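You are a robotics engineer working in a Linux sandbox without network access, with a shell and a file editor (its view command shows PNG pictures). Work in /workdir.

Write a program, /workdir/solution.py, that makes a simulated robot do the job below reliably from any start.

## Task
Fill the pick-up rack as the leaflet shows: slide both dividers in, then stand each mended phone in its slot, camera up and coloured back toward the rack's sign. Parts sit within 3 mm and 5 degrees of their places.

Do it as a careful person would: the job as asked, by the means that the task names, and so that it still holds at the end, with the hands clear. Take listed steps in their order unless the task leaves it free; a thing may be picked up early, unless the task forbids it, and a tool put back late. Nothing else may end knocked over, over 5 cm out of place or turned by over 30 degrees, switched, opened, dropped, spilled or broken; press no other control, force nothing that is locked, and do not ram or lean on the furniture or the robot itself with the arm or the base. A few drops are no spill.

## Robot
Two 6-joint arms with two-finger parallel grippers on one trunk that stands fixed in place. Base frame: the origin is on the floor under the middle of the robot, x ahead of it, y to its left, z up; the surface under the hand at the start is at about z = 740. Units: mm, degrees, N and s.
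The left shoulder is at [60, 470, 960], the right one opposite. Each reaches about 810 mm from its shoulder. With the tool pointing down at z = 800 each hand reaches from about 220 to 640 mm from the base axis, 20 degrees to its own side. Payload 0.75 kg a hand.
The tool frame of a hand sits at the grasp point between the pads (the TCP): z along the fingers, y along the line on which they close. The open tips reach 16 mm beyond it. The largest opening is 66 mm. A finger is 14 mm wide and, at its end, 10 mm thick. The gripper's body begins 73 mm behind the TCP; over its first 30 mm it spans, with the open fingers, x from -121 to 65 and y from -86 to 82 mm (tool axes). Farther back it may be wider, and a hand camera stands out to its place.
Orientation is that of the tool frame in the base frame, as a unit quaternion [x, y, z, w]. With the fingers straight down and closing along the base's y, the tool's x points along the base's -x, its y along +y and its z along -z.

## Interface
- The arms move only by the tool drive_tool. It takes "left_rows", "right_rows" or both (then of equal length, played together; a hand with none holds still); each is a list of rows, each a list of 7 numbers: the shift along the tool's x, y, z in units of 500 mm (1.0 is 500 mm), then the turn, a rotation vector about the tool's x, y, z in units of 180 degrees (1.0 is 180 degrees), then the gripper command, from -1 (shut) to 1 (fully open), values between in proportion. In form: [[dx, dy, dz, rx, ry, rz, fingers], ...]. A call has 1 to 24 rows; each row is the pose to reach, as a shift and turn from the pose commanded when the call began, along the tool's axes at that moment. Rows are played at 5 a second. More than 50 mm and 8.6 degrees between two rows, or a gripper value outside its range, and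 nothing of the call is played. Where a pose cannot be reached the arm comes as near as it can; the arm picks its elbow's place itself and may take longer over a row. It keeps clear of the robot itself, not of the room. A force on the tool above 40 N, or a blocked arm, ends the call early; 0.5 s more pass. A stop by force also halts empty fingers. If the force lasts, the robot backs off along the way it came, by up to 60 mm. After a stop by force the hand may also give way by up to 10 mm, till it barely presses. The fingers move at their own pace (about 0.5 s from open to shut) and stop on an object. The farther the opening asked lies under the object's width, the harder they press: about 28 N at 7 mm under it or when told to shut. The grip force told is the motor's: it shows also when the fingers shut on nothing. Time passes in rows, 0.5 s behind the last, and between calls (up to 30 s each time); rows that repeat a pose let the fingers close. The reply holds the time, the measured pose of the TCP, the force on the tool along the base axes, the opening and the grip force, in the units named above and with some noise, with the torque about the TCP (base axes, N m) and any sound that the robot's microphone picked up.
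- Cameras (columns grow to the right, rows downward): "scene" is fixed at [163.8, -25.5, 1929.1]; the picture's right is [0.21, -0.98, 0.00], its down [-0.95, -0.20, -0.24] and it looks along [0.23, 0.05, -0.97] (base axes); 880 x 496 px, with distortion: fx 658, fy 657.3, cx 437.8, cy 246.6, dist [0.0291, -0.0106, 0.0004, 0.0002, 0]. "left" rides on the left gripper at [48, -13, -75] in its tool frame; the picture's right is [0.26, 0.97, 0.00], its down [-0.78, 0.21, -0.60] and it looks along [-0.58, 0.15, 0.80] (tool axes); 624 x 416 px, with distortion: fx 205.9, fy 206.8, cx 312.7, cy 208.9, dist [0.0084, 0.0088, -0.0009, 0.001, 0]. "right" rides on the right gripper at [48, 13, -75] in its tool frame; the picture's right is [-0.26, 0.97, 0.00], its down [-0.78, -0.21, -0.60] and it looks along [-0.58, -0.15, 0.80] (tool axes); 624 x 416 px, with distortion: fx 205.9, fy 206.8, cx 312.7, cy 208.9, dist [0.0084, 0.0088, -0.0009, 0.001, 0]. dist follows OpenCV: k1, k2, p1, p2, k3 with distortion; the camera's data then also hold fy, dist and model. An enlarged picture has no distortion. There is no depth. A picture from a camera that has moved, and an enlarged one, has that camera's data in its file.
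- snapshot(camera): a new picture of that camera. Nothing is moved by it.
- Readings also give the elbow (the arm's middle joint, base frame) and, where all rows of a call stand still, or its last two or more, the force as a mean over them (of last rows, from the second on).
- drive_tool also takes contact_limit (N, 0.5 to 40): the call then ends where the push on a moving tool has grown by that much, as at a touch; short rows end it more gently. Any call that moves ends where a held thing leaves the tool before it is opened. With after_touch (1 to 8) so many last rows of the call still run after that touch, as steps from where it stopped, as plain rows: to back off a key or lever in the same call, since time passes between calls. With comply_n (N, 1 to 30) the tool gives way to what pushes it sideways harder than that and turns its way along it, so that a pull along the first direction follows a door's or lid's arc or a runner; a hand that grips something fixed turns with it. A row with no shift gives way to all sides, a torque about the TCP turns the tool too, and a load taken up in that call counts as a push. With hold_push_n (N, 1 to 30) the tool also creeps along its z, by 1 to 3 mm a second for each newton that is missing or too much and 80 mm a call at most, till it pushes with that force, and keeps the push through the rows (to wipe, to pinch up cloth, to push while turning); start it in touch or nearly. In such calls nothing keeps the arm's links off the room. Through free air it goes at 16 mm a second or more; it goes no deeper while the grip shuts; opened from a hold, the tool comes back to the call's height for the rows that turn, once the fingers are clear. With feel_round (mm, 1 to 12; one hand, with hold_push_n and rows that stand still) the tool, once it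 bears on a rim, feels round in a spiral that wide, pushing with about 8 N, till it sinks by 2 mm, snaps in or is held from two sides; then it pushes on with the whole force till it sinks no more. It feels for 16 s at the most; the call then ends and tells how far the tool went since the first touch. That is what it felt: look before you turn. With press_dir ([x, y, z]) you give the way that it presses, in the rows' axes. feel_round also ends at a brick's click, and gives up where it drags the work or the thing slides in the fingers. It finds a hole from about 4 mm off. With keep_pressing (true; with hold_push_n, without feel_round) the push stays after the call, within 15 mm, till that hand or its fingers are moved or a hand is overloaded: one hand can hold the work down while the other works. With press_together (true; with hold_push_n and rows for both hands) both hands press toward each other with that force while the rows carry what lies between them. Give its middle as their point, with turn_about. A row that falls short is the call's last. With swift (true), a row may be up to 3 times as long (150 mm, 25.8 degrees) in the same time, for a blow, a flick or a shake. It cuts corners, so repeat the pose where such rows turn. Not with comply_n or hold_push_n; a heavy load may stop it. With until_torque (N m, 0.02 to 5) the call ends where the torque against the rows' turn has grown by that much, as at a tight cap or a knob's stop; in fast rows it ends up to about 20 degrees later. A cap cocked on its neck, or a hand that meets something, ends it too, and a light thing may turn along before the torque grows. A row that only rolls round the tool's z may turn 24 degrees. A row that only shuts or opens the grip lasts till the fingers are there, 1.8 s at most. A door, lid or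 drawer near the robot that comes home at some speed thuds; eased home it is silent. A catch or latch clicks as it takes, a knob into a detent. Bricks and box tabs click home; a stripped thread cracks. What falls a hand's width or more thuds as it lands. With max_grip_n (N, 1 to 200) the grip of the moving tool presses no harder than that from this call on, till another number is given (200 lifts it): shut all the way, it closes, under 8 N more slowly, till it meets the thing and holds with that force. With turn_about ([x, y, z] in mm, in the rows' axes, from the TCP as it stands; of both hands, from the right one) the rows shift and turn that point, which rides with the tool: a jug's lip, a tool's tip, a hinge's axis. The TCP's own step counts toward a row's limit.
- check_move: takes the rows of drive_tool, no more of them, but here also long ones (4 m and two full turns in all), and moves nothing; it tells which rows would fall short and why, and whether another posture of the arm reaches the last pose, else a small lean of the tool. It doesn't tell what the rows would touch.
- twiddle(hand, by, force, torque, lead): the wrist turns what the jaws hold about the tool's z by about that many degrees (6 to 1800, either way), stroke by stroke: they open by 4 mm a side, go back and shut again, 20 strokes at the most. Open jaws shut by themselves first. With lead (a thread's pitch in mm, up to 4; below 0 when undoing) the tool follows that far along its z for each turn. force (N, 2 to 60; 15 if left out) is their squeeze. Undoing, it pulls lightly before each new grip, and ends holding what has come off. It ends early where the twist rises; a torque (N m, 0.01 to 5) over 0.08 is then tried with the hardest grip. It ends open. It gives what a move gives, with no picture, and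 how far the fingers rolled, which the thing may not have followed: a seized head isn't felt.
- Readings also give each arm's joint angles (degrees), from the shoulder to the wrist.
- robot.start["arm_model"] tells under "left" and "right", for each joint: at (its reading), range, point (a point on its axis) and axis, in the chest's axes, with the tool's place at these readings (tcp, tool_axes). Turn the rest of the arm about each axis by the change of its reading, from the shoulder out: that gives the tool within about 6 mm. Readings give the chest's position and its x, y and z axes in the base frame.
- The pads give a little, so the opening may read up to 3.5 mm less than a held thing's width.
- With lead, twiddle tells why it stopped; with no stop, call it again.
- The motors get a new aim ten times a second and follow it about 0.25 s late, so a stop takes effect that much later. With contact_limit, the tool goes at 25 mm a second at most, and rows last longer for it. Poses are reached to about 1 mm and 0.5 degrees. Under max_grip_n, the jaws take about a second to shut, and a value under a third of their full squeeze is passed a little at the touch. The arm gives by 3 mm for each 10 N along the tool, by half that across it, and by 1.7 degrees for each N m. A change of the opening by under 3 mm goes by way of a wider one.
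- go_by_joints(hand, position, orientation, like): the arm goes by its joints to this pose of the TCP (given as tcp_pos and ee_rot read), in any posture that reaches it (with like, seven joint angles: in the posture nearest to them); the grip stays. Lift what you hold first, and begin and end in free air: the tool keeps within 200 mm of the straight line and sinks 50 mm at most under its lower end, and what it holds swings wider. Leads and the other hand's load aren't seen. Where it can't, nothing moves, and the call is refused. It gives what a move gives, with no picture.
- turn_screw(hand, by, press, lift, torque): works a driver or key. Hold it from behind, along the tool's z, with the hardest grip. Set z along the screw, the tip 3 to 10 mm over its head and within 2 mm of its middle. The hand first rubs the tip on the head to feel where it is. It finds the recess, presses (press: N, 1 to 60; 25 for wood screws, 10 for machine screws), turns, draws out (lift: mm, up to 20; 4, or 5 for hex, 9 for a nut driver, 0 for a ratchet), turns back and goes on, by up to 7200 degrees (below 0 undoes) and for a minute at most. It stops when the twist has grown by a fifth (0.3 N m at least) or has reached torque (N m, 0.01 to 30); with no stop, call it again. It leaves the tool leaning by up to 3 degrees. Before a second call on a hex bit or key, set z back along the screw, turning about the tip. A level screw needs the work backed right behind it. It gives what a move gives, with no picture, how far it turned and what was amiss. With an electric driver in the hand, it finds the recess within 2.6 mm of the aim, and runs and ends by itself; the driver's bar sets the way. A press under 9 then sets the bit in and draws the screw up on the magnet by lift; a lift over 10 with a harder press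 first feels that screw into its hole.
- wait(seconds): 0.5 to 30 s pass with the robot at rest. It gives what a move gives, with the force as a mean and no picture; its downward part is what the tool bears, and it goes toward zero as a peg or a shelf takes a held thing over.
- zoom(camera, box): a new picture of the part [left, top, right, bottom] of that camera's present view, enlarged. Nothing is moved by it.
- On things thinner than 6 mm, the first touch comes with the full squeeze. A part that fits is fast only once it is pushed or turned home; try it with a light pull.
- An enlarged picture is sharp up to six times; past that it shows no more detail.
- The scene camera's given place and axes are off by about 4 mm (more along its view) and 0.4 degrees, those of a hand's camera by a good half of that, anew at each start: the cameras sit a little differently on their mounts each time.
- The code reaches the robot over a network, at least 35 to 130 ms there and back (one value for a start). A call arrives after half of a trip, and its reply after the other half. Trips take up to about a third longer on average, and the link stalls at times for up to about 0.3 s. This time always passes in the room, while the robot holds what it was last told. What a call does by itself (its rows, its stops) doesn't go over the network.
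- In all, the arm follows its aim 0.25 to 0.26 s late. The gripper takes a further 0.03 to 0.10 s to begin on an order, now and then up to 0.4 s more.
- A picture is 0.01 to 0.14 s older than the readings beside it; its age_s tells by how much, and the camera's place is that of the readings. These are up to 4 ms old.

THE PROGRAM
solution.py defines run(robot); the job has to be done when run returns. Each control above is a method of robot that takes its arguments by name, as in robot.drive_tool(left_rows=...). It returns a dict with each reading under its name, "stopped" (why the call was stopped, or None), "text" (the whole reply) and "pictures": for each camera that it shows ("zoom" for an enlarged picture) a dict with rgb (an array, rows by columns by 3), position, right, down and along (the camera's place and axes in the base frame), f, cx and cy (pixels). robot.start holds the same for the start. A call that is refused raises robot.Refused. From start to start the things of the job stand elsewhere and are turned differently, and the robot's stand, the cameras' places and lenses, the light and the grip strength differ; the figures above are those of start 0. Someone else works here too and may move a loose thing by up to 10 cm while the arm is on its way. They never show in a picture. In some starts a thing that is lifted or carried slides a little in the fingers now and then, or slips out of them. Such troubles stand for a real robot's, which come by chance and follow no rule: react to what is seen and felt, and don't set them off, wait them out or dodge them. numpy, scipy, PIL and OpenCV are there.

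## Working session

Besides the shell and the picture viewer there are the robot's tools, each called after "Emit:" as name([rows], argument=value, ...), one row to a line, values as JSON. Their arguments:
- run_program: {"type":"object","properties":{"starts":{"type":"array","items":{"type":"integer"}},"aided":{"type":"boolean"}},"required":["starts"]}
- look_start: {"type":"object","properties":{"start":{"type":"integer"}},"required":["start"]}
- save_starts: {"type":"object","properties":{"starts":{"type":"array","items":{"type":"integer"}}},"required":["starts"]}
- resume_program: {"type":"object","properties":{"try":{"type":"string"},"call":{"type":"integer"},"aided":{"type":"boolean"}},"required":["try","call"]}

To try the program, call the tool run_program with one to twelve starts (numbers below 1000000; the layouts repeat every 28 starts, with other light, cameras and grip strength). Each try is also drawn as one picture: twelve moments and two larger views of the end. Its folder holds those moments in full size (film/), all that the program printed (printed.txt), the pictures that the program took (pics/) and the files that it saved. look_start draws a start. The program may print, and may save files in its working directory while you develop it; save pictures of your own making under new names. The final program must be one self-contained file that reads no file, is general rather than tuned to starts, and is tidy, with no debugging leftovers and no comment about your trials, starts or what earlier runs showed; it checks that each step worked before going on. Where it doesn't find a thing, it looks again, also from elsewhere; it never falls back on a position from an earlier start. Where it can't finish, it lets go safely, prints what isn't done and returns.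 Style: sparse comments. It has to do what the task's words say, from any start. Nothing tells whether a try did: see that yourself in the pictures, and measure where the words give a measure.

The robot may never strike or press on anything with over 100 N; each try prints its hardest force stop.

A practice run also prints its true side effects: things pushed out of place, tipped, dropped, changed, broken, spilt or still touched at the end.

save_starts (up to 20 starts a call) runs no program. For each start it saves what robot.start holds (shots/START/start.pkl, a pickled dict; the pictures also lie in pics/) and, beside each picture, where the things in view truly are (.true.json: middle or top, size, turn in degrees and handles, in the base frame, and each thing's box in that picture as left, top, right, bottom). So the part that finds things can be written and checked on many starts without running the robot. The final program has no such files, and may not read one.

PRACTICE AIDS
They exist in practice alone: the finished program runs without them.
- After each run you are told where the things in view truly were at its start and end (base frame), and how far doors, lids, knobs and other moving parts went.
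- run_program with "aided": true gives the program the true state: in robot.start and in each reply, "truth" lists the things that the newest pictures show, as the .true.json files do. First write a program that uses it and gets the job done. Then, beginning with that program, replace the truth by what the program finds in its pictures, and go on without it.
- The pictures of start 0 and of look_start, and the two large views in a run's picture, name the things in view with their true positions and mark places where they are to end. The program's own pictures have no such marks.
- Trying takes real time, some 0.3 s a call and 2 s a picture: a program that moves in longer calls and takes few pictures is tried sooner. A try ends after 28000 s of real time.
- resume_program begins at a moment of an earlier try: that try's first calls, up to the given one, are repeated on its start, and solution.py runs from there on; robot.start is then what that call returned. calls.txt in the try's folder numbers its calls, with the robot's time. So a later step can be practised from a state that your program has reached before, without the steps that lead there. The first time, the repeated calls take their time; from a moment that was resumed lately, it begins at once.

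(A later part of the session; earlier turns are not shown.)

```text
truly, at the end (base frame, mm): pick-up rack middle [443.0, -259.0, 788.0], turned -159.0 degrees; rack divider middle [482.0, -243.0, 800.0], turned -158.0 degrees; rack divider middle [404.0, -273.0, 800.0], turned -159.0 degrees; white mended phone middle [535.0, -266.0, 846.0], turned -159.0 degrees; blue mended phone middle [459.0, -296.0, 846.0], turned -158.0 degrees; orange mended phone middle [380.0, -327.0, 846.0], turned -159.0 degrees; green mended phone middle [520.0, -230.0, 828.0], turned -158.0 degrees; pink mended phone middle [441.0, -259.0, 828.0], turned -159.0 degrees; black mended phone middle [365.0, -289.0, 828.0], turned -158.0 degrees; red mended phone middle [505.0, -190.0, 810.0], turned -158.0 degrees; yellow mended phone middle [428.0, -221.0, 810.0], turned -159.0 degrees; purple mended phone middle [667.0, -161.0, 744.0], turned -135.0 degrees; mailer right front ear middle [367.0, 755.0, 741.0], turned to -0.0 degrees (shut 90.0, open 0.0); mailer right wall top middle [455.0, 708.0, 741.0], turned to 0.0 degrees (shut 90.0, open 0.0); mailer right inner wall middle [455.0, 673.0, 741.0], turned to 0.0 degrees (shut 90.0, open 0.0); wrapped phone middle [420.0, 575.0, 748.0], turned -88.0 degrees
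truly, parts that move: mailer right front ear turns from 90 (shut) to 0 (open) degrees: -0 at the start, -0 to -0 on the way, -0 at the end; mailer right wall top turns from 90 (shut) to 0 (open) degrees: 0 at the start, 0 to 0 on the way, 0 at the end; mailer right inner wall turns from 90 (shut) to 0 (open) degrees: 0 at the start, 0 to 0 on the way, 0 at the end; mailer right outer wall turns from 90 (shut) to 0 (open) degrees: -0 at the start, -0 to -0 on the way, -0 at the end
Leaving it for now: the purple phone is out of reach.
Trying again: the purple phone is out of reach.
Trying again: the purple phone is out of reach.
Trying again: the purple phone is out of reach.
Trying again: the purple phone is out of reach.
Trying again: the purple phone is out of reach.
Leaving it for now: the purple phone is out of reach.
Trying again: the purple phone is out of reach.
Trying again: the purple phone is out of reach.
Trying again: the purple phone is out of reach.
Trying again: the purple phone is out of reach.
Trying again: the purple phone is out of reach.
Giving up: the purple phone is out of reach.
Not in place: purple phone.
calls 791 real 2387 sim 1023.1

start 2821: the program ran to its end; ended at 1092 s after 680 calls; force stops 0; side effects: none; picture: runs/034_start2821/film.png
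truly, at the start (base frame, mm): pick-up rack middle [524.0, -339.0, 788.0], turned 7.0 degrees; rack divider middle [319.0, -117.0, 796.0], turned -77.0 degrees; rack divider middle [328.0, -156.0, 796.0], turned -77.0 degrees; white mended phone middle [347.0, 116.0, 752.0], turned 88.0 degrees; blue mended phone middle [595.0, 185.0, 755.0], turned 76.0 degrees; orange mended phone middle [373.0, -23.0, 755.0], turned -89.0 degrees; green mended phone middle [562.0, 8.0, 755.0], turned -103.0 degrees; pink mended phone middle [323.0, 275.0, 754.0], turned 49.0 degrees; black mended phone middle [633.0, 304.0, 751.0], turned -99.0 degrees; red mended phone middle [476.0, -200.0, 744.0], turned 104.0 degrees; yellow mended phone middle [578.0, 97.0, 755.0], turned -103.0 degrees; purple mended phone middle [545.0, -80.0, 755.0], turned -99.0 degrees; short phone mat middle [373.0, 112.0, 745.0], turned -90.0 degrees; divider stand middle [324.0, -138.0, 752.0], turned -77.0 degrees; long phone mat middle [578.0, 97.0, 745.0], turned -101.0 degrees; charger middle [328.0, 384.0, 750.0], turned -94.0 degrees
truly, at the end (base frame, mm): pick-up rack middle [524.0, -339.0, 788.0], turned 7.0 degrees; rack divider middle [483.0, -343.0, 800.0], turned 7.0 degrees; rack divider middle [566.0, -333.0, 800.0], turned 7.0 degrees; white mended phone middle [435.0, -311.0, 846.0], turned 7.0 degrees; blue mended phone middle [519.0, -299.0, 846.0], turned 7.0 degrees; orange mended phone middle [602.0, -288.0, 846.0], turned 7.0 degrees; green mended phone middle [441.0, -350.0, 828.0], turned 7.0 degrees; pink mended phone middle [524.0, -340.0, 828.0], turned 7.0 degrees; black mended phone middle [609.0, -329.0, 828.0], turned 7.0 degrees; red mended phone middle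 [447.0, -390.0, 810.0], turned 7.0 degrees; yellow mended phone middle [530.0, -380.0, 810.0], turned 7.0 degrees; purple mended phone middle [614.0, -370.0, 810.0], turned 7.0 degrees; mailer right front ear middle [317.0, 655.0, 741.0], turned to -0.0 degrees (shut 90.0, open 0.0); mailer front wall middle [316.0, 775.0, 741.0], turned to 0.0 degrees (shut 90.0, open 0.0); mailer right outer wall middle [405.0, 644.0, 741.0], turned to -0.0 degrees (shut 90.0, open 0.0); mailer middle [405.0, 775.0, 741.0], turned -90.0 degrees
truly, parts that move: mailer right front ear turns from 90 (shut) to 0 (open) degrees: -0 at the start, -0 to -0 on the way, -0 at the end; mailer front wall turns from 90 (shut) to 0 (open) degrees: 0 at the start, 0 to 0 on the way, 0 at the end; mailer right outer wall turns from 90 (shut) to 0 (open) degrees: -0 at the start, -0 to -0 on the way, -0 at the end; mailer right wall top turns from 90 (shut) to 0 (open) degrees: 0 at the start, 0 to 0 on the way, 0 at the end; mailer right inner wall turns from 90 (shut) to 0 (open) degrees: 0 at the start, 0 to 0 on the way, 0 at the end
Trying again: the fingers do not get round the white phone.
Trying again: the purple phone lies askew in the right hand.
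Trying again: the purple phone has left the right hand.
The rack is filled.
calls 680 real 1947 sim 1091.9
```

```bash
cd /workdir/runs/034_start2816; grep -n -E '^ > |^[A-Z]|STOPPED|MOVED|TEXT' dbg.txt | cut -c1-150 | head -40
```

```text
79: > calibrate 41 t 11.2 right rack 
93: > calibrate 58 t 92.8 left pink phone 
171: > draw_rack_near 106 t 120.5
172: > pick 106 t 120.5 right divider
188: > insert 120 t 176.0 right divider
207: > seat 139 t 202.8 right divider
211: > review 142 t 207.5 right divider
221: > pick 146 t 213.4 left divider
234:Trying again: the left divider has left the right hand.
235: > recover 157 t 231.0
333: > search 208 t 237.1 left divider
354: > review 219 t 237.1 left divider
358:Trying again: the rack is not where it was.
359: > recover 221 t 346.5
400: > review 242 t 352.6 left divider
401:  STOPPED 244 stopped in row 11 (right hand): the held thing left the tool; the commanded pose is now the measured one
402:Trying again: the right arm was stopped on its way.
403: > recover 245 t 384.4
444: > review 267 t 390.4 left divider
457:Trying again: the left divider does not stand in its slot.
458: > recover 273 t 428.5
539: > search 314 t 434.9 left divider
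637:Trying again: the left divider is not to be seen.
638: > recover 370 t 541.7
719: > search 411 t 549.9 left divider
805:Leaving it for now: the left divider is not to be seen.
807: > draw_rack_near 462 t 628.5
808: > search 462 t 628.5 left divider
908: > pick 519 t 672.6 left divider
913:Trying again: the left divider is not where it was.
914: > recover 523 t 690.7
999: > search 567 t 699.4 left divider
1105:Trying again: the left divider is not to be seen.
1106: > recover 627 t 775.1
1187: > search 668 t 782.8 left divider
1289:Trying again: the left divider is not to be seen.
1290: > recover 726 t 855.5
1371: > search 767 t 864.1 left divider
1477:Trying again: the left divider is not to be seen.
1478: > recover 827 t 950.6
```

```bash
cd /workdir/runs/034_start2820; grep -n -E '^ > (fetch|drag|draw|put_back|straighten)|^[A-Z]|STOPPED|MOVED|purple' dbg.txt | cut -c1-150 | head -50
```

```text
23:  f021 c21 scene purple phone q 0.92 n 149 col 0.4 plain 0.99 end -2.74 d [-0.4 -1.1 -3.   0.6  0.2  0.2] 
87:  f078 c78 scene purple phone q 0.92 n 149 col 0.5 plain 0.99 end 2.71 d [ 4.3 -2.  -3.3 -0.2 -0.4 -0. ] 
92: > draw_rack_near 80 t 102.4
125:  f105 c106 scene purple phone q 0.92 n 150 col 0.5 plain 0.99 end 2.72 d [ 0.2  1.9 -3.  -0.7  0.1 -0.1] 
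130: > fetch 108 t 132.8 purple phone
131: > pick 108 t 132.8 purple phone
132: > drag 109 t 132.8 purple phone
133:Trying again: the purple phone is out of reach.
154:  f130 c124 scene purple phone q 0.92 n 150 col 0.5 plain 0.99 end 2.70 d [ 0.1  0.9 -1.6 -0.4 -0.3  0.1] 
159: > fetch 126 t 132.8 purple phone
160: > pick 126 t 132.8 purple phone
161: > drag 127 t 132.8 purple phone
162:Trying again: the purple phone is out of reach.
183:  f155 c142 scene purple phone q 0.92 n 150 col 0.5 plain 0.99 end 2.70 d [ 0.1  0.9 -1.6 -0.4 -0.3 -0. ] 
188: > fetch 144 t 132.8 purple phone
189: > pick 144 t 132.8 purple phone
190: > drag 145 t 132.8 purple phone
191:Trying again: the purple phone is out of reach.
212:  f180 c160 scene purple phone q 0.92 n 150 col 0.5 plain 0.99 end 2.70 d [ 0.1  0.9 -1.6 -0.4 -0.3  0. ] 
217: > fetch 162 t 132.8 purple phone
218: > pick 162 t 132.8 purple phone
219: > drag 163 t 132.8 purple phone
220:Trying again: the purple phone is out of reach.
241:  f205 c178 scene purple phone q 0.92 n 150 col 0.5 plain 0.99 end 2.70 d [ 0.1  0.9 -1.6 -0.4 -0.3  0. ] 
246: > fetch 180 t 132.8 purple phone
247: > pick 180 t 132.8 purple phone
248: > drag 181 t 132.8 purple phone
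249:Trying again: the purple phone is out of reach.
270:  f230 c196 scene purple phone q 0.92 n 150 col 0.5 plain 0.99 end 2.70 d [ 0.1  0.9 -1.6 -0.4 -0.3 -0. ] 
275: > fetch 198 t 132.8 purple phone
276: > pick 198 t 132.8 purple phone
277: > drag 199 t 132.8 purple phone
278:Leaving it for now: the purple phone is out of reach.
365: > draw_rack_near 260 t 337.8
595: > draw_rack_near 409 t 564.8
902: > draw_rack_near 584 t 856.1
1008: > straighten 633 t 923.3 red phone
1183: > pick 707 t 1023.1 purple phone
1184: > drag 708 t 1023.1 purple phone
1185:Trying again: the purple phone is out of reach.
1188:  f631 c711 scene purple phone q 0.92 n 150 col 0.5 plain 0.99 end 2.72 d [ 0.1  0.9 -1.6 -0.4 -0.3 -0. ] 
1189: > pick 711 t 1023.1 purple phone
1190: > drag 712 t 1023.1 purple phone
1191:Trying again: the purple phone is out of reach.
1194:  f634 c715 scene purple phone q 0.92 n 150 col 0.5 plain 0.99 end 2.71 d [ 0.1  0.9 -1.6 -0.4 -0.3  0. ] 
1195: > pick 715 t 1023.1 purple phone
1196: > drag 716 t 1023.1 purple phone
1197:Trying again: the purple phone is out of reach.
1200:  f637 c719 scene purple phone q 0.92 n 150 col 0.5 plain 0.99 end 2.72 d [ 0.1  1.  -1.6 -0.4 -0.3 -0. ] 
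1201: > pick 719 t 1023.1 purple phone
```

View /workdir/runs/034_start2816/film.png

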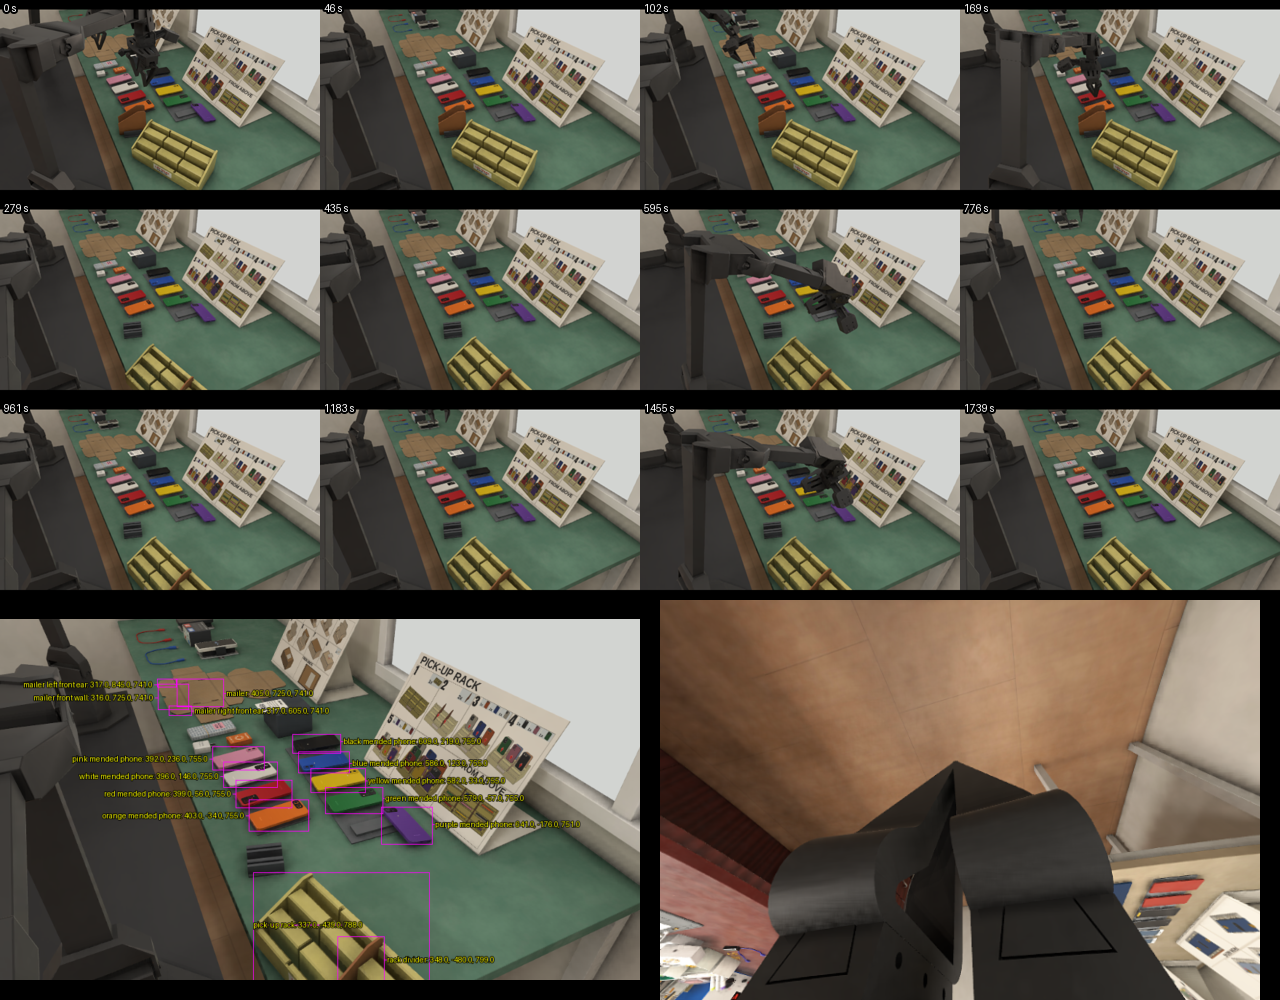

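```bash
cd /workdir/runs/034_start2816; sed -n 171,262p dbg.txt | cut -c1-190; sed -n 146,160p calls.txt
```

```text
 > draw_rack_near 106 t 120.5
 > pick 106 t 120.5 right divider
    go c106-108 right at [280.5 -46.  927.2] q [ 75.  43.  58. -32. 102. 121.] off [ 0.4  0.1  0.7  0.1  0.  -0.2] w 66.0
  f163 c109 right right divider q 0.89 n 157 col 0.4 d [ 5.3  0.5  0.3  0.  -1.3  1.6] 
  f164 c109 right right divider q 0.45 n 135 col 0.4 d [-1.3  2.3  8.3  0.2 -1.3  0.6] 
    go c109-111 right at [ 351.4 -128.   911.7] q [  50.   23.   87.   -2.   71. -113.] off [-0.1 -0.1  0.1  0.1  0.3  0.2] w 26.2
  f165 c112 right right divider q 0.88 n 94 col 0.3 d [-2.8 -0.6  0.7 -0.1  0.4 -0.3] 
    line c113 right off [ 0.4  0.   0.2 -0.1 -0.2 -0.1] F [2.7 4.3 5.8] w 26.2
  f166 c114 right right divider q 0.89 n 91 col 0.2 d [ 0.6 -0.4  1.  -0.2 -0.1 -0.1] 
    line c115 right off [ 1.1  0.8  0.5 -0.3  0.1  0.2] F [3.9 3.4 6.2] w 26.2
    line c116 right off [ 0.7  1.   0.7 -0.1  0.1  0.1] F [2.5 2.6 5.8] w 26.2
    line c117 right off [ 1.   0.1  0.2 -0.1  0.1  0.1] F [2.8 4.  6.2] w 26.2
    grip c118 right 0 w 2.3 28.5
  HOLD right flat final tip [-0.  22.  82.8] dir [  0.   0. -10.] q [  50.   28.   92.   -2.   60. -113.]
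    line c119 right off [ 0.2 -0.1  0.7 -0.2 -0.  -0.1] F [-1.8 -3.6 -9.6] w 2.3 foot [-269.2   57.9   42.3]
  f167 c120 right right divider q 0.88 n 59 col 0.2 d [-0.3 -0.   0.1 -0.2  0.2 -0. ] 
  f168 c120 right right divider q 0.88 n 58 col 0.2 d [-0.2 -0.   0.6 -0.3  0.2  0. ] 
 > insert 120 t 176.0 right divider
    go c120-123 right at [ 432.2 -381.2  954.7] q [ 14.   7. 102.  -1.  70. 165.] off [-1.  -1.   0.8  0.2 -0.1 -0.1] w 2.3
  f169 c124 right right divider q 0.77 n 59 col 0.2 d [-0.1 -0.1  0.1 -0.2  0.2  0.1] 
  f170 c124 right right divider q 0.75 n 59 col 0.2 d [-0.   0.   1.1 -0.3  0.2  0. ] 
  f171 c125 right rack q 0.71 n 1338 d [ 0.  -1.6 -0.2 -0.2  0.2 -0. ] 
    line c126 right off [-0.3 -0.7 -0.   0.2  0.  -0.3] F [17.   5.   0.4] w 2.3 foot [-1.  -3.2 91. ]
    line c127 right off [-0.5 -0.7  0.5  0.2  0.  -0. ] F [ 7.6  2.4 -3.5] w 2.3 foot [-1.1 -3.4 90.5]
    line c128 right off [-0.   1.   0.4 -0.  -0.1  0. ] F [ -0.9  -0.4 -10.7] w 2.3 foot [  1.1  -3.2 101.6]
    line c129 right off [ 0.7  0.9 -0.3 -0.4  0.   0. ] F [3.3 0.1 7.5] w 2.3 foot [ 1.5 -2.2 91.3]
    line c130 right off [ 0.6 -1.1  1.8  0.   0.1 -0.4] F [3.5 1.  7.4] w 2.3 foot [-1.  -2.2 89.2]
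    line c131 right off [-0.  -0.7  0.2  0.1 -0.   0.1] F [ -1.8  -0.8 -10.3] w 2.3 foot [ -0.8  -3.1 101.8]
    line c132 right off [-0.3 -0.  -0.2 -0.   0.1  0.1] F [3.5 2.2 5.3] w 2.3 foot [-0.  -3.  91.1]
    line c133 right off [-0.4  0.1  0.2 -0.   0.   0.1] F [3.  1.3 6.7] w 2.3 foot [ 0.  -3.3 74.7]
    line c134 right off [-0.9 -0.   0.9  0.  -0.1  0.2] F [3.8 0.4 6.7] w 2.3 foot [-0.1 -3.9 66.1]
    line c135 right off [-1.   0.6  0.9  0.1 -0.1 -0.2] F [-0.5 -1.1  7.1] w 2.3 foot [ 0.5  0.8 51.1]
    line c136 right off [-1.7 -0.1  2.   0.2 -0.4 -0.1] F [0.  0.2 4.4] w 2.3 foot [-0.4 -0.3 31.1]
    line c137 right off [-0.3  0.3  1.   0.1 -0.3 -0.1] F [2.7 0.3 6.9] w 2.3 foot [ 0.1  1.1 25. ]
    line c138 right off [-0.4  0.4  0.1  0.1 -0.2 -0.1] F [ 3.9 -0.3  6.5] w 2.3 foot [ 0.2  1.2 17.9]
    line c139 right off [0.5 0.6 0.2 0.  0.3 0. ] F [-14.6  -4.2   1.8] w 2.3 foot [0.5 1.  5.7]
 > seat 139 t 202.8 right divider
    line c140 right off [ 0.7  0.2 -2.4 -0.1  0.2  0.1] F [-15.2  -4.4   3.8] w 2.3 foot [ 0.3  1.1 -0.2]
    grip c141 right 21.0 w 21.4 0.1
    line c142 right off [ 3.9  1.3 -7.2  0.   0.1 -0.2] F [ -2.1  -1.4 -11.3] w 21.4
 > review 142 t 207.5 right divider
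    go c142-143 right at [ 370.7 -303.8  936.5] q [ 48.   8. 111. -38.  74. 141.] off [-3.4  6.  -5.5 -0.   0.   0.2] w 21.4
  f172 c144 right rack q 0.79 n 938 d [ 0.5 -0.7 -0.4 -0.4 -0.  -0.2] 
  f173 c144 right right divider q 0.80 n 54 col 0.7 d [ 0.1 -0.1  0.4 -0.1  0.   0.2] 
  CHECK right divider [ 0.1 -0.1  0.4] 0.5 mm 0.2 deg 
    go c144-145 right at [ 358.5 -293.6  923.3] q [ 53.  12. 113. -44.  76. 144.] off [-3.2  4.2 -3.1 -0.1  0.1  0. ] w 21.4
  f174 c146 right rack q 0.78 n 866 d [ 0.   0.2 -0.4 -0.3 -0.  -0.1] 
  f175 c146 right right divider q 0.74 n 41 col 1.2 d [ 0.   0.2  0.3  0.2  0.2 -0. ] 
  CHECK right divider [0.2 0.  0.3] 0.3 mm 0.2 deg 
  AGREED right divider [ 0.2 -0.   0.3] 0.4 mm 0.1 deg 
 > pick 146 t 213.4 left divider
    go c146-147 right at [ 341.8 -280.7  914.2] q [  9.   2. 130.  56.  58. -40.] off [-1.2  1.9 -1.9  0.3  0.6  1. ] w 21.4
  f176 c148 right left divider q 0.88 n 154 col 0.4 d [ 5.  -2.5  2.2 -0.1 -0.7  0.3] 
  f177 c148 right left divider q 0.25 n 153 col 0.4 d [-5.3  2.3  1.9  0.1  0.4  1. ] 
    go c148-149 right at [ 344.7 -167.9  912.8] q [47. 17. 95. -1. 69. 65.] off [-1.1  0.9 -3.5  0.   0.4  0.2] w 26.2
  f178 c150 right left divider q 0.91 n 127 col 0.3 d [ 2.7  0.6 -0.  -0.  -1.2  0.5] 
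    line c151 right off [ 1.  -0.5 -1.3  0.3  0.3  0.2] F [3.3 4.3 6.7] w 26.2
  f179 c152 right left divider q 0.91 n 124 col 0.3 d [-0.6 -0.5  0.5 -0.   0.  -0.1] 
    line c153 right off [ 0.7 -0.7 -1.7  0.3  0.4  0.1] F [2.6 3.1 6.2] w 26.2
    line c154 right off [-0.1 -0.8 -1.   0.1 -0.1 -0.1] F [3.5 3.3 5.8] w 26.2
    line c155 right off [ 2.7 -0.  -0.7 -0.1  0.4 -0.2] F [3.8 4.7 5.2] w 26.2
    grip c156 right 0 w 2.4 29.3
  HOLD right flat final tip [ 0.  18.2 83.7] dir [ -0.   -0.1 -10. ] q [ 48.  23. 101.  -2.  58.  65.]
Trying again: the left divider has left the right hand.
 > recover 157 t 231.0
    go c157-159 right at [  60. -795. 1030.] q [-89.  -6. 103.  -0.  83.   2.] off [ 1.5  5.3  0.  -0.3  0.5  0. ] w 2.2
  f180 c161 scene rack q 0.02 n 619 d [  2.1 -11.4   0.   -0.3   0.1  -0.3] 
  f181 c161 scene rack q 0.09 n 488 d [ -1.7  33.9  -2.3   0.2  -0.  -11.4] 
  f182 c163 scene rack q 0.03 n 770 d [-0.2 -9.1 -5.9  0.2  1.6 -7.2] 
  f183 c163 scene rack q 0.02 n 428 d [-0.7  7.  -6.5 -0.2 -0.5 -1.6] 
  f184 c164 scene rack q 0.04 n 803 d [  1.2 -14.7   1.9  -0.1   4.1   1.4] 
  f185 c164 scene rack q 0.02 n 1361 d [-14.5 -10.3 -10.9   0.4  -1.8   3.2] 
  f186 c165 scene rack q 0.50 n 1365 d [ -4.6  19.9   0.3  -0.1  -0.3 -11.9] 
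  f187 c165 scene rack q 0.06 n 1074 d [-11.  -10.   -1.1   0.3  -0.1  -6.1] 
  f188 c166 scene rack q 0.19 n 830 d [ -0.9 -12.4  12.5   0.2   0.2  -0.2] 
  f189 c166 scene rack q 0.17 n 1151 d [ 2.2  9.  15.8 -0.6  0.3  0.4] 
  f190 c167 scene rack q 0.05 n 412 d [ 0.5  2.6 -6.5 -0.7 -1.4 -2.6] 
  f191 c167 scene rack q 0.02 n 378 d [-8.7  5.1 11.5 -0.   2.  -3. ] 
  f192 c168 scene rack q 0.52 n 1304 d [ 0.1  0.5 -0.6  0.1 -0.   0.2] 
  f193 c168 scene rack q 0.77 n 1224 d [35.5  0.9 -0.9  0.1  0.3  0.3] 
  f194 c169 scene white phone q 0.92 n 191 col 0.3 plain 0.99 end 4.77 d [-1.   0.4 -0.7 -0.  -0.   0. ] 
  f195 c170 scene blue phone q 0.91 n 189 col 0.1 plain 0.99 end 2.53 d [ 1.5 -0.5 -1.  -0.2 -0.  -0.2] 
  f196 c171 scene orange phone q 0.92 n 194 col 0.6 plain 1.00 end 3.64 d [-1.8  0.7 -1.5  0.3  0.1 -0.4] 
  f197 c172 scene green phone q 0.91 n 192 col 0.4 plain 0.97 end 2.75 d [-2.2  1.1 -1.8  0.2  0.  -0.2] 
  f198 c173 scene pink phone q 0.92 n 190 col 0.5 plain 1.00 end 3.45 d [-1.2  0.4 -0.7  0.1  0.  -0.1] 
  f199 c174 scene black phone q 0.62 n 189 col 0.4 plain 0.93 end 2.58 d [-0.5  0.1  0.3  0.6  0.1  0.8] 
  f200 c174 scene black phone q 0.60 n 190 col 0.4 plain 0.93 end 2.56 d [ -4.  -11.4   2.9   0.9   0.1   1.3] 
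  f201 c174 scene black phone q 0.57 n 188 col 0.5 plain 0.89 end 2.55 d [ 3.7  9.1 -3.1  2.2 -1.7  3. ] 
  f202 c175 scene black phone q 0.59 n 190 col 0.4 plain 0.93 end 2.59 d [-6.3 -6.3 -5.1  2.  -5.5  4.7] 
  f203 c175 scene black phone q 0.44 n 195 col 0.5 plain 0.57 end 3.69 d [-3.9  2.6 -7.3 -3.5 -7.7 -3.5] 
  f204 c175 scene black phone q 0.60 n 191 col 0.4 plain 0.93 end 2.60 d [-3.   5.8 -7.1  1.7 -5.5  4.3] 
  f205 c176 scene black phone q 0.39 n 144 col 1.0 plain 0.04 end 1.70 d [ 1.5 -1.8  3.7 -0.2  0.3 -6.6] 
146 213.5 s zoom
147 220.1 s drive_tool
148 220.1 s zoom
149 223.9 s drive_tool
150 223.9 s zoom
151 225.6 s drive_tool
152 225.7 s zoom
153 226.8 s drive_tool
154 227.8 s drive_tool
155 228.8 s drive_tool
156 229.8 s drive_tool
157 231.0 s drive_tool
158 234.3 s drive_tool
159 237.1 s drive_tool
160 237.1 s zoom
```

```bash
cd /workdir/dev; cat p6_control.py
```

```text
# ---------------------------------------------------------------- moving and looking


class Trouble(Exception):
    """A step did not work."""


class Arm:
    """Joint angles q are as read; poses are true ones, as far as the calibration knows."""

    def __init__(self, side, start):
        self.side, self.errors = side, np.zeros(9)
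        self.take(start)
        self.mount = self.lens = inv(forward(side, self.q)) @ View(start["pictures"][side]).told
        self.aim, self.opening = self.q.copy(), OPEN
        self.load = self.grasp = self.seized = None
        self.drags, self.askew = [6.0], 0
        self.lag = np.c_[[0, 1.55, 0.3, 0, 0, 0], [0.19, 1.15, 0.46, 0.2, 0.24, 0.22], [0, 1.1, 0, 0.35, 0.27, 0]]
        self.doubt = np.array([np.diag([0.1, 0.02, 0.05])] * 6)

    def take(self, reply):
        self.told_angles = list(reply[self.side + "_joint angles"])
        self.q = np.delete(self.told_angles, 2) * MIRROR[self.side]
        self.width, self.upward_force = reply[self.side + "_gripper_width"], reply[self.side + "_wrist_force"][2]

    def stretched(self):
        """With the elbow nearly straight, the joints' friction alone can read as a force that stops a move."""
        return self.q[2] < 56

    def holds(self, grasp):
        return abs(self.width - grasp.width + 0.8) < min(4.5, 0.45 * grasp.width)

    def tool(self, q=None, errors=None):
        errors = self.errors if errors is None else errors
        T = forward(self.side, (self.q if q is None else q) + errors[..., :6])
        T[..., :3, 3] += errors[..., 6:]
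        return T

    def joints(self, T):
        return inverse(self.side, shift(*-self.errors[6:]) @ T) - self.errors[:6]

    def load_pose(self):
        return self.tool() @ inv(self.grasp.G)

    def bones(self, q):
        elbow, wrist, T = links(self.side, q + self.errors[:6])
        chain = np.stack([(SHOULDER[self.side] + elbow) / 2, elbow, wrist, T[..., :3, 3] - 140 * T[..., :3, 2]], -2)
        return chain + self.errors[6:]

    def aims(self, path):
        """Commands that lead each joint by what its friction and sag will hold it back."""
        at, aim, way, out = self.q.copy(), self.aim.copy(), np.zeros(6), []
        for q in path:
            moves = abs(q - at) > 0.09
            way = np.where(moves, np.sign(q - at), way)
            aim = np.where(moves, q - (self.lag * lag_terms(q, way)).sum(1), aim)
            at = np.where(moves, q, at)
            out.append(aim)
        return np.array(out), way

    def at_ease(self, share):
        """A command that holds the arm where it is, without pushing against friction or what it touches."""
        neutral = self.q - (self.lag * lag_terms(self.q, np.zeros(6))).sum(1)
        return neutral + np.clip(self.aim - neutral, -share * self.lag[:, 1], share * self.lag[:, 1])

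    def learn_lag(self, before, way):
        for j, terms in enumerate(lag_terms(self.q, way)):
            self.doubt[j] += np.diag([0.001, 0.0002, 0.0001]) * (1 + min(abs(self.q - before).max(), 30) / 3)
            surprise = np.clip(self.q[j] - self.aim[j] - terms @ self.lag[j], -1.2, 1.2)
            if way[j] and (abs(self.q[j] - before[j]) > 0.15 or surprise * way[j] < 0):
                gain = self.doubt[j] @ terms / (terms @ self.doubt[j] @ terms + 0.06)
                self.lag[j] += gain * surprise
                self.lag[j, 1] = np.clip(self.lag[j, 1], 0, 2.5)
                self.doubt[j] -= np.outer(gain, terms @ self.doubt[j])


def lag_terms(q, way):
    """For each joint an offset, friction against its way, and sag under the weight that it bears."""
    angles = np.radians([q[1] + BEND, q[1] + q[2], q[3], q[4]])
    (upper, fore, roll, bend), cosines = np.sin(angles), np.cos(angles)
    weight = np.array([0, upper + 0.85 * fore - 1.4, 0, -fore * roll * bend,
                       fore * cosines[2] * cosines[3] + cosines[1] * bend, 0])
    return np.c_[np.ones(6), -way * (1 + weight * [0, 0.5, 0, 0, 0, 0]), weight]


def row_lengths(side, path):
    """How many rows at full speed each leg of a path of joint angles takes."""
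    T = forward(side, path)
    cosine = (np.einsum("nij,nij->n", T[1:, :3, :3], T[:-1, :3, :3]) - 1) / 2
    return np.max([np.linalg.norm(np.diff(T[:, :3, 3], axis=0), axis=1) / 47,
                   np.degrees(np.arccos(cosine.clip(-1, 1))) / 8.2, abs(np.diff(path, axis=0)).max(1) / 12], 0)


def split_legs(path, extra):
    return np.vstack([path[:1]] + [np.linspace(a, b, int(n) + 2)[1:] for a, b, n in zip(path, path[1:], extra)])


def subdivide(path, step):
    return split_legs(path, abs(np.diff(path, axis=0)).max(1) / step)


class Calibration:
    """Joint zeros, base shifts and the scene camera's mount, fitted to each arm's sightings of one thing."""

    PARTS = {"left": np.arange(9), "right": np.arange(9, 18), "scene": np.arange(18, 24)}
    PRIOR = np.array(([1, 0.5, 0.5, 3, 2, 3, 3, 3, 3] * 2) + [4, 4, 6, 0.4, 0.4, 0.4]) ** -2.0

    def __init__(self, arms):
        self.arms, self.values, self.marks = arms, np.zeros(24), {}
        self.covariance = np.diag(1 / self.PRIOR)

    def camera(self, view, values=None):
        values = self.values[None, self.PARTS[view.camera]] if values is None else values
        if view.camera == "scene":
            return view.told @ np.array([twist(v) for v in values])
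        return self.arms[view.camera].tool(view.q, values) @ self.arms[view.camera].lens

    def slopes(self, view, before, after):
        """The twist of before @ camera @ after, and how it changes with the camera's values."""
        part = self.PARTS[view.camera]
        trials = self.values[part] + np.vstack([0 * part, 0.01 * np.eye(len(part))])
        r = untwist(before @ self.camera(view, trials) @ after)
        return r[0], (r[1:] - r[0]).T / 0.01

    def doubt(self, view):
        """Root of the spread of a camera's pose, in its own frame."""
        J, part = self.slopes(view, inv(view.T), np.eye(4))[1], self.PARTS[view.camera]
        rest = [0.1, 0.01] if view.camera == "scene" else [1.0, 0.4]
        return np.linalg.cholesky(J @ self.covariance[np.ix_(part, part)] @ J.T + np.diag(np.repeat(rest, 3) ** 2))

    def begin(self, arm, thing, view, fit):
        self.values[self.PARTS[arm.side]] = 0
        self.marks[arm.side] = SimpleNamespace(pose=view.T @ fit.M, level=thing.solid is RACK, sightings=[])
        self.add(arm, view, fit)

    def add(self, arm, view, fit):
        mark, far = self.marks[arm.side], view.camera == "scene"
        own = [0.2] * 3 + [0.05] * 3 if mark.level else [0.3] * 3 + ([4, 4, 0.3] if far else [0.7, 1.2, 0.2])
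        ray = pose(rot(np.degrees(np.cross([0, 0, 1], unit(fit.M[:3, 3])))))
        seen = [0.5, 0.5, 6 if mark.level else 15, 0.03, 0.03, 0.03] if far else [0.8] * 3 + [0.2] * 3
        root = spread((inv(fit.M) @ ray, seen), (np.eye(4), own))
        mark.sightings.append((view, fit.M, inv(root @ root.T + 4 * inv(fit.information + 1e-3 * np.eye(6)))))
        self.solve()
        view.T = self.camera(view)[0]

    def solve(self):
        marks = list(self.marks.values())
        for tolerance in 1e4, 300, 40, 20, 20:
            H = np.diag(np.r_[self.PRIOR, np.zeros(6 * len(marks))])
            pull = np.r_[-self.PRIOR * self.values, np.zeros(6 * len(marks))]
            for k, mark in enumerate(marks):
                own = np.arange(24 + 6 * k, 30 + 6 * k)
                if mark.level:
                    H[own[2:5], own[2:5]] += 30
                    pull[own[2:5]] += 30 * untwist(inv(mark.pose) @ levelled(mark.pose))[2:5]
                for view, M, weight in mark.sightings:
                    r, J = self.slopes(view, inv(mark.pose), M)
                    J, index = np.c_[J, -np.eye(6)], np.r_[self.PARTS[view.camera], own]
                    weight = weight / (1 + r @ weight @ r / tolerance)
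                    H[np.ix_(index, index)] += J.T @ weight @ J
                    pull[index] -= J.T @ weight @ r
            step = np.linalg.solve(H, pull)
            self.values += step[:24]
            for mark, d in zip(marks, step[24:].reshape(-1, 6)):
                mark.pose = mark.pose @ twist(d)
        self.covariance = inv(H)[:24, :24]
        for side, arm in self.arms.items():
            arm.errors = self.values[self.PARTS[side]]


class Rig:
    """The robot's arms and cameras."""

    def __init__(self, robot):
        self.robot = robot
        self.arms = {side: Arm(side, robot.start) for side in SIDES}
        self.left, self.right = self.arms.values()
        self.calibration = Calibration(self.arms)
        self.cameras = {name: View(picture) for name, picture in robot.start["pictures"].items()}
        self.gain = np.float32(1)

    def send(self, arm, aims):
        """Plays commands as rows; True if they were stopped."""
        path = np.vstack([arm.aim, aims])
        aims = split_legs(path, row_lengths(arm.side, path) / 1.03)[1:]
        return any(self.play(arm, chunk) for chunk in np.array_split(aims, (len(aims) - 1) // 22 + 1))

    def play(self, arm, aims):
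        base = inv(forward(arm.side, arm.aim))
        fingers = float(np.clip(2 * arm.opening / OPEN - 1, -1, 1))
        rows = [[*(untwist(base @ T) / ([500] * 3 + [180] * 3)).tolist(), fingers] for T in forward(arm.side, aims)]
        try:
            reply = self.robot.drive_tool(**{arm.side + "_rows": rows})
        except self.robot.Refused as refusal:
            raise Trouble(f"a move was refused: {refusal}")
        for each in self.arms.values():
            each.take(reply)
        arm.aim = aims[-1].copy()
        if reply["stopped"]:
            self.anchor(arm)
        if arm.load and not arm.holds(arm.grasp):
            thing, arm.load = arm.load, None
            raise Trouble(f"the {thing.name} has left the {arm.side} hand")
        return reply["stopped"]

    def anchor(self, arm):
        """Rows count from the commanded pose, which is unknown at first and after a stop. This sets it anew."""
        arm.aim = arm.at_ease(0)
        T = forward(arm.side, arm.aim)
        try:
            arm.take(self.robot.go_by_joints(hand=arm.side, position=T[:3, 3].tolist(), like=arm.told_angles,
                                             orientation=Rotation.from_matrix(T[:3, :3]).as_quat().tolist()))
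        except self.robot.Refused:
            arm.aim = arm.q.copy()

    def drive(self, arm, path, speed=1.0, free=True):
        """Follows joint angles, easing in and out; True if it was stopped."""
        before = arm.q.copy()
        fine = subdivide(np.vstack([arm.q, path]), 0.4)
        aims, way = arm.aims(fine[1:])
        done = np.cumsum(row_lengths(arm.side, fine))
        asked = np.cumsum(row_lengths(arm.side, np.vstack([arm.aim, aims])))
        picks, i = [], -1
        while i < len(aims) - 1:
            at, led = (done[i], asked[i]) if picks else (0, 0)
            step = min(speed, 0.35 + 0.8 * at, 0.12 + 0.55 * (done[-1] - at))
            i = max(i + 1, min(np.searchsorted(done, at + step), np.searchsorted(asked, led + 1)) - 1)
            picks.append(i)
        stopped = self.send(arm, aims[picks])
        if free and not stopped:
            arm.learn_lag(before, way)
        return stopped

    def line(self, arm, T, speed=0.5, free=True):
        """A straight move; free says that nothing is touched on the way."""
        for attempt in range(5):
            start = arm.tool()
            count = int(max(np.divide(apart(start, T), (5, 2)))) + 1
            path = arm.joints(np.array([between(start, T, (k + 1) / count) for k in range(count)]))
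            if (path < LOWEST - [5, 5, 10, 5, 9, 5]).any() or (path > HIGHEST + [5, 4, 8, 5, 4, 5]).any() or \
                    abs(np.diff(path, axis=0, prepend=arm.q[None])).max() > 40:
                raise Trouble(f"the {arm.side} arm cannot get there in a straight line")
            if not self.drive(arm, path, speed, free):
                break
            if attempt == 4 or not arm.stretched():
                raise Trouble(f"the {arm.side} hand has met something")
        if free and start[2, 3] - T[2, 3] > 8:
            arm.drags = arm.drags[-5:] + [arm.upward_force]

    def settle(self, arm, T, miss, run_up=None, speed=0.4, free=True, tries=6):
        """Goes to a pose till miss() is under 1. Friction is most alike if it comes from run_up each time."""
        for attempt in range(tries):
            if miss() < 1 + 0.12 * attempt:
                return True
            if run_up is not None and attempt in (2, 4):
                self.line(arm, run_up, speed, free)
            self.line(arm, T, speed, free)
        return miss() < 2

    def grip(self, arm, opening, ease=False):
        if opening != arm.opening:
            arm.opening = opening
            for _ in range(3):
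                if not self.send(arm, np.array([arm.at_ease(0.3) if ease else arm.aim] * 2)):
                    break

    def zoom(self, camera, points, margin=12):
        """An enlarged picture of these points."""
        full, arm = self.cameras[camera], self.arms.get(camera)
        if arm:
            full.T = arm.tool() @ arm.mount
        u = np.clip(full.project(points), 0, full.size)
        middle = (u.max(0) + u.min(0)) / 2
        half = np.maximum((u.max(0) - u.min(0)) / 2 + margin, full.size / 12)
        corners = np.r_[np.maximum(middle - half, 0), np.minimum(middle + half, full.size)]
        try:
            picture = self.robot.zoom(camera=camera, box=[int(c) for c in corners])["pictures"]["zoom"]
        except self.robot.Refused as refusal:
            raise Trouble(f"a picture was refused: {refusal}")
        view = View(picture, np.float32(1) if arm else self.gain)
        view.camera = camera
        if arm:
            view.q = arm.q
            view.blockers = [(fingers_solid(arm.width, 0.6), inv(arm.lens))]
        view.T = self.calibration.camera(view)[0]
        return view
```

```bash
cd /workdir/runs/034_start2816; python3 - <<'EOF'
import pickle
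for e in pickle.load(open('log.pkl','rb')):
    if 'reply' in e and e['call'] in (118,119,156,157,158,159,220,243,244):
        r=e['reply']; print(e['call'],r['t'],r['stopped'],r['right_gripper_width'],r['right_grip_force'],r['right_wrist_force'],r['right_tcp_pos'])
        if e['call'] in (157,244): print(r['text'][:700])
EOF
sed -n 333,360p dbg.txt | cut -c1-150; sed -n 400,403p dbg.txt;  ls pics | sed -n 60,110p | grep png | tr '\n' ' '; ls film; ls f17[6-9]* f18[0-6]* f19[23]*
```

```text
118 174.8 None 2.3 28.5 [-2.8, -2.2, -0.3] [354.8, -127.9, 843.8]
119 176.0 None 2.3 28.8 [-1.8, -3.6, -9.6] [355.3, -127.2, 888.0]
156 229.8 None 2.4 29.3 [0.9, 0.8, 0.3] [344.9, -166.9, 844.0]
157 231.0 None 3.6 0.7 [-0.5, -2.4, -9.7] [345.1, -164.4, 890.8]
t: 231.0
left_tcp_pos: [289.7, 701.6, 1037.4]
left_ee_rot: [-0.42, 0.907, 0.004, 0.016]
left_wrist_force: [0.3, 0.5, -0.3]
left_torque: [-0.01, 0.01, -0.06]
left_gripper_width: 66.0
left_grip_force: 0.1
left_joint angles: [-45.4, -7.3, 0.0, 102.8, 0.2, 82.6, 4.2]
left_elbow: [71.2, 484.9, 1263.3]
right_tcp_pos: [345.1, -164.4, 890.8]
right_ee_rot: [0.141, 0.99, -0.019, 0.002]
right_wrist_force: [-0.5, -2.4, -9.7]
right_torque: [0.28, -0.2, 0.0]
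right_gripper_width: 3.6
right_grip_force: 0.7
right_joint angles: [47.5, 19.1, 0.0, 97.3, -1.6, 65.2, 64.3]
right_elbow: [164.2, -355.8, 1222.7]
right joints allow a turn about the tool's z of: [110.0, -240.0]
chest position: [0.7, -1.0, 960.9]
chest
158 234.3 None 2.2 29.5 [15.9, -6.0, -0.8] [414.1, -610.8, 967.7]
159 237.1 None 2.2 29.1 [1.4, -15.7, 3.6] [62.4, -796.6, 1030.9]
220 346.5 None 2.2 28.6 [2.1, -15.6, 9.5] [344.5, -560.8, 904.0]
243 380.4 None 2.2 28.4 [0.2, -1.4, 3.3] [267.8, -695.1, 960.8]
244 383.6 stopped in row 11 (right hand): the held thing left the tool; the commanded pose is now the measured one 0.0 20.8 [0.7, -0.7, 0.7] [351.3, -515.3, 923.8]
t: 383.6
left_tcp_pos: [288.8, 701.1, 1037.3]
left_ee_rot: [-0.421, 0.907, 0.005, 0.016]
left_wrist_force: [0.0, 0.2, -0.2]
left_torque: [-0.02, 0.0, -0.02]
left_gripper_width: 66.0
left_grip_force: 0.0
left_joint angles: [-45.4, -7.4, 0.0, 102.8, 0.2, 82.6, 4.3]
left_elbow: [74.4, 484.5, 1266.4]
right_tcp_pos: [351.3, -515.3, 923.8]
right_ee_rot: [-0.48, 0.801, 0.323, 0.152]
right_wrist_force: [0.7, -0.7, 0.7]
right_torque: [0.34, 0.21, 0.07]
right_gripper_width: 0.0
right_grip_force: 20.8
right_joint angles: [-30.2, 9.3, 0.0, 115.8, 32.8, 83.7, -104.4]
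right_elbow: [153.6, -524.3, 1248.1]
right joints allow a turn about the tool's z of: [280.0, -70.0]
chest position: [0.7, -1.0, 960.9]
che
 > search 208 t 237.1 left divider
  f277 c210 scene left divider q 0.11 n 133 col 1.7 d [-0.4 -2.7  3.9  0.1 -0.6  3.7] 
  f278 c210 scene left divider q 0.03 n 158 col 6.1 d [ 0.5  2.6  3.6 -0.1  0.6  3.7] 
  f279 c211 scene left divider q 0.11 n 134 col 1.2 d [-1.6 -2.3  5.7 -0.1  0.4 -2. ] 
  f280 c211 scene left divider q 0.11 n 176 col 1.2 d [ 2.2  1.1 10.4 -0.1  0.4  1.2] 
  f281 c212 scene left divider q 0.12 n 159 col 1.2 d [ 3.8  2.4  6.6  0.4  0.1 -0.6] 
  f282 c212 scene left divider q 0.09 n 183 col 1.3 d [-2.1 -4.5 -4.1 -0.3  1.1 -0.9] 
  f283 c213 scene left divider q 0.12 n 162 col 1.2 d [-2.9 -2.9 -8.2  0.1 -0.3  2.5] 
  f284 c213 scene left divider q 0.08 n 132 col 1.8 d [ 0.9  1.6 -2.5 -0.   0.4  2.9] 
  f285 c214 scene left divider q 0.11 n 174 col 1.2 d [ 0.7  5.   1.1 -0.1  0.1 -0.4] 
  f286 c214 scene left divider q 0.12 n 171 col 1.3 d [-0.5 -5.1  1.4  0.1 -0.4 -1. ] 
  f287 c215 scene left divider q 0.27 n 141 col 0.7 d [  2.   -1.7  -0.2   0.5   3.3 -12.2] 
  f288 c215 scene left divider q 0.07 n 129 col 0.7 d [ 2.3 -3.   2.5  0.3  1.7 -2.2] 
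  f289 c216 scene left divider q 0.10 n 152 col 0.6 d [ 3.7 -0.5  1.5  0.   0.8 -3. ] 
  f290 c216 scene left divider q 0.13 n 124 col 0.6 d [-1.3 -0.   1.   0.4  4.8 -0.7] 
  f291 c217 scene left divider q 0.14 n 156 col 0.7 d [ 1.1 -1.6 -2.4 -0.1 -1.5  0.1] 
  f292 c217 scene left divider q 0.05 n 134 col 6.3 d [-1.6 -4.4 12.9  0.2 -0.   0.7] 
  f293 c218 scene left divider q 0.17 n 110 col 0.8 d [-10.   -0.6   4.    0.2   0.2  -0.6] 
  f294 c218 scene left divider q 0.24 n 128 col 0.7 d [-2.2  1.9  1.7 -0.   0.4 -3.7] 
  f295 c219 scene left divider q 0.08 n 168 col 1.3 d [ 1.5 -5.3  4.6  0.2 -0.1  0. ] 
  f296 c219 scene left divider q 0.10 n 191 col 1.3 d [-0.6  4.6  6.7 -0.2 -0.  -0. ] 
 > review 219 t 237.1 left divider
    go c219-220 right at [ 343.2 -553.   903. ] q [-39.  20. 110.  33.  92. -55.] off [-0.2 -1.3 -5.6  1.2 -1.4  1.4] w 2.2
  f297 c221 right rack q 0.33 n 627 d [-14.9  14.3   2.5   0.5   1.1  -3.2] 
  f298 c221 right rack q 0.53 n 512 d [-8.1 15.6 -1.3 -0.2 -0.  -4. ] 
Trying again: the rack is not where it was.
 > recover 221 t 346.5
    go c221-222 right at [  60. -795. 1030.] q [-90.  -6. 102.  -1.  83.   2.] off [-0.1  1.5 -0.4  0.3  0.2  0.2] w 2.2
 > review 242 t 352.6 left divider
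  STOPPED 244 stopped in row 11 (right hand): the held thing left the tool; the commanded pose is now the measured one
Trying again: the right arm was stopped on its way.
 > recover 245 t 384.4
038_zoom.png 039_zoom.png 041_zoom.png 042_zoom.png 043_zoom.png 044_zoom.png 046_zoom.png 047_zoom.png 048_zoom.png 049_zoom.png 051_zoom.png 052_zoom.png 055_zoom.png 056_zoom.png 059_zoom.png 060_zoom.png 062_zoom.png 063_zoom.png 066_zoom.png 068_zoom.png 072_zoom.png 073_zoom.png 076_zoom.png 077_zoom.png 080_zoom.png 081_zoom.png 00_0s.png
01_46s.png
02_102s.png
03_169s.png
04_279s.png
05_435s.png
06_595s.png
07_776s.png
08_961s.png
09_1183s.png
10_1455s.png
11_1739s.png
f1760_c1059.jpg
f1761_c1060.jpg
f1762_c1060.jpg
f1763_c1061.jpg
f1764_c1061.jpg
f1765_c1062.jpg
f1766_c1062.jpg
f1767_c1063.jpg
f1768_c1063.jpg
f1769_c1064.jpg
f176_c148.jpg
f1770_c1064.jpg
f1771_c1065.jpg
f1772_c1065.jpg
f1773_c1069.jpg
f1774_c1069.jpg
f1775_c1070.jpg
f1776_c1070.jpg
f1777_c1071.jpg
f1778_c1071.jpg
f1779_c1072.jpg
f177_c148.jpg
f1780_c1072.jpg
f1781_c1073.jpg
f1782_c1073.jpg
f1783_c1074.jpg
f1784_c1074.jpg
f1785_c1075.jpg
f1786_c1075.jpg
f1787_c1076.jpg
f1788_c1076.jpg
f1789_c1077.jpg
f178_c150.jpg
f1790_c1077.jpg
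f1791_c1078.jpg
f1792_c1078.jpg
f1793_c1081.jpg
f1794_c1081.jpg
f1795_c1082.jpg
f1796_c1082.jpg
f1797_c1083.jpg
f1798_c1083.jpg
f1799_c1084.jpg
f179_c152.jpg
f1800_c1084.jpg
f1801_c1085.jpg
f1802_c1085.jpg
f1803_c1086.jpg
f1804_c1086.jpg
f1805_c1087.jpg
f1806_c1087.jpg
f1807_c1088.jpg
f1808_c1088.jpg
f1809_c1089.jpg
f180_c161.jpg
f1810_c1089.jpg
f1811_c1090.jpg
f1812_c1090.jpg
f1813_c1094.jpg
f1814_c1094.jpg
f1815_c1098.jpg
f1816_c1099.jpg
f1817_c1100.jpg
f1818_c1101.jpg
f1819_c1102.jpg
f181_c161.jpg
f1820_c1103.jpg
f1821_c1104.jpg
f1822_c1104.jpg
f1823_c1104.jpg
f1824_c1105.jpg
f1825_c1105.jpg
f1826_c1105.jpg
f1827_c1106.jpg
f1828_c1106.jpg
f1829_c1106.jpg
f182_c163.jpg
f1830_c1107.jpg
f1831_c1107.jpg
f1832_c1107.jpg
f1833_c1108.jpg
f1834_c1108.jpg
f1835_c1108.jpg
f1836_c1109.jpg
f1837_c1110.jpg
f1838_c1111.jpg
f1839_c1112.jpg
f183_c163.jpg
f1840_c1112.jpg
f1841_c1113.jpg
f1842_c1113.jpg
f1843_c1114.jpg
f1844_c1114.jpg
f1845_c1115.jpg
f1846_c1115.jpg
f1847_c1116.jpg
f1848_c1116.jpg
f1849_c1117.jpg
f184_c164.jpg
f1850_c1117.jpg
f1851_c1118.jpg
f1852_c1118.jpg
f1853_c1119.jpg
f1854_c1119.jpg
f1855_c1120.jpg
f1856_c1120.jpg
f1857_c1121.jpg
f1858_c1121.jpg
f1859_c1122.jpg
f185_c164.jpg
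f1860_c1122.jpg
f1861_c1123.jpg
f1862_c1123.jpg
f1863_c1123.jpg
f1864_c1124.jpg
f1865_c1124.jpg
f1866_c1124.jpg
f1867_c1125.jpg
f1868_c1125.jpg
f1869_c1125.jpg
f186_c165.jpg
f1920_c1152.jpg
f1921_c1153.jpg
f1922_c1153.jpg
f1923_c1154.jpg
f1924_c1154.jpg
f1925_c1155.jpg
f1926_c1155.jpg
f1927_c1156.jpg
f1928_c1156.jpg
f1929_c1157.jpg
f192_c168.jpg
f1930_c1157.jpg
f1931_c1158.jpg
f1932_c1158.jpg
f1933_c1159.jpg
f1934_c1159.jpg
f1935_c1160.jpg
f1936_c1160.jpg
f1937_c1161.jpg
f1938_c1161.jpg
f1939_c1164.jpg
f193_c168.jpg
```

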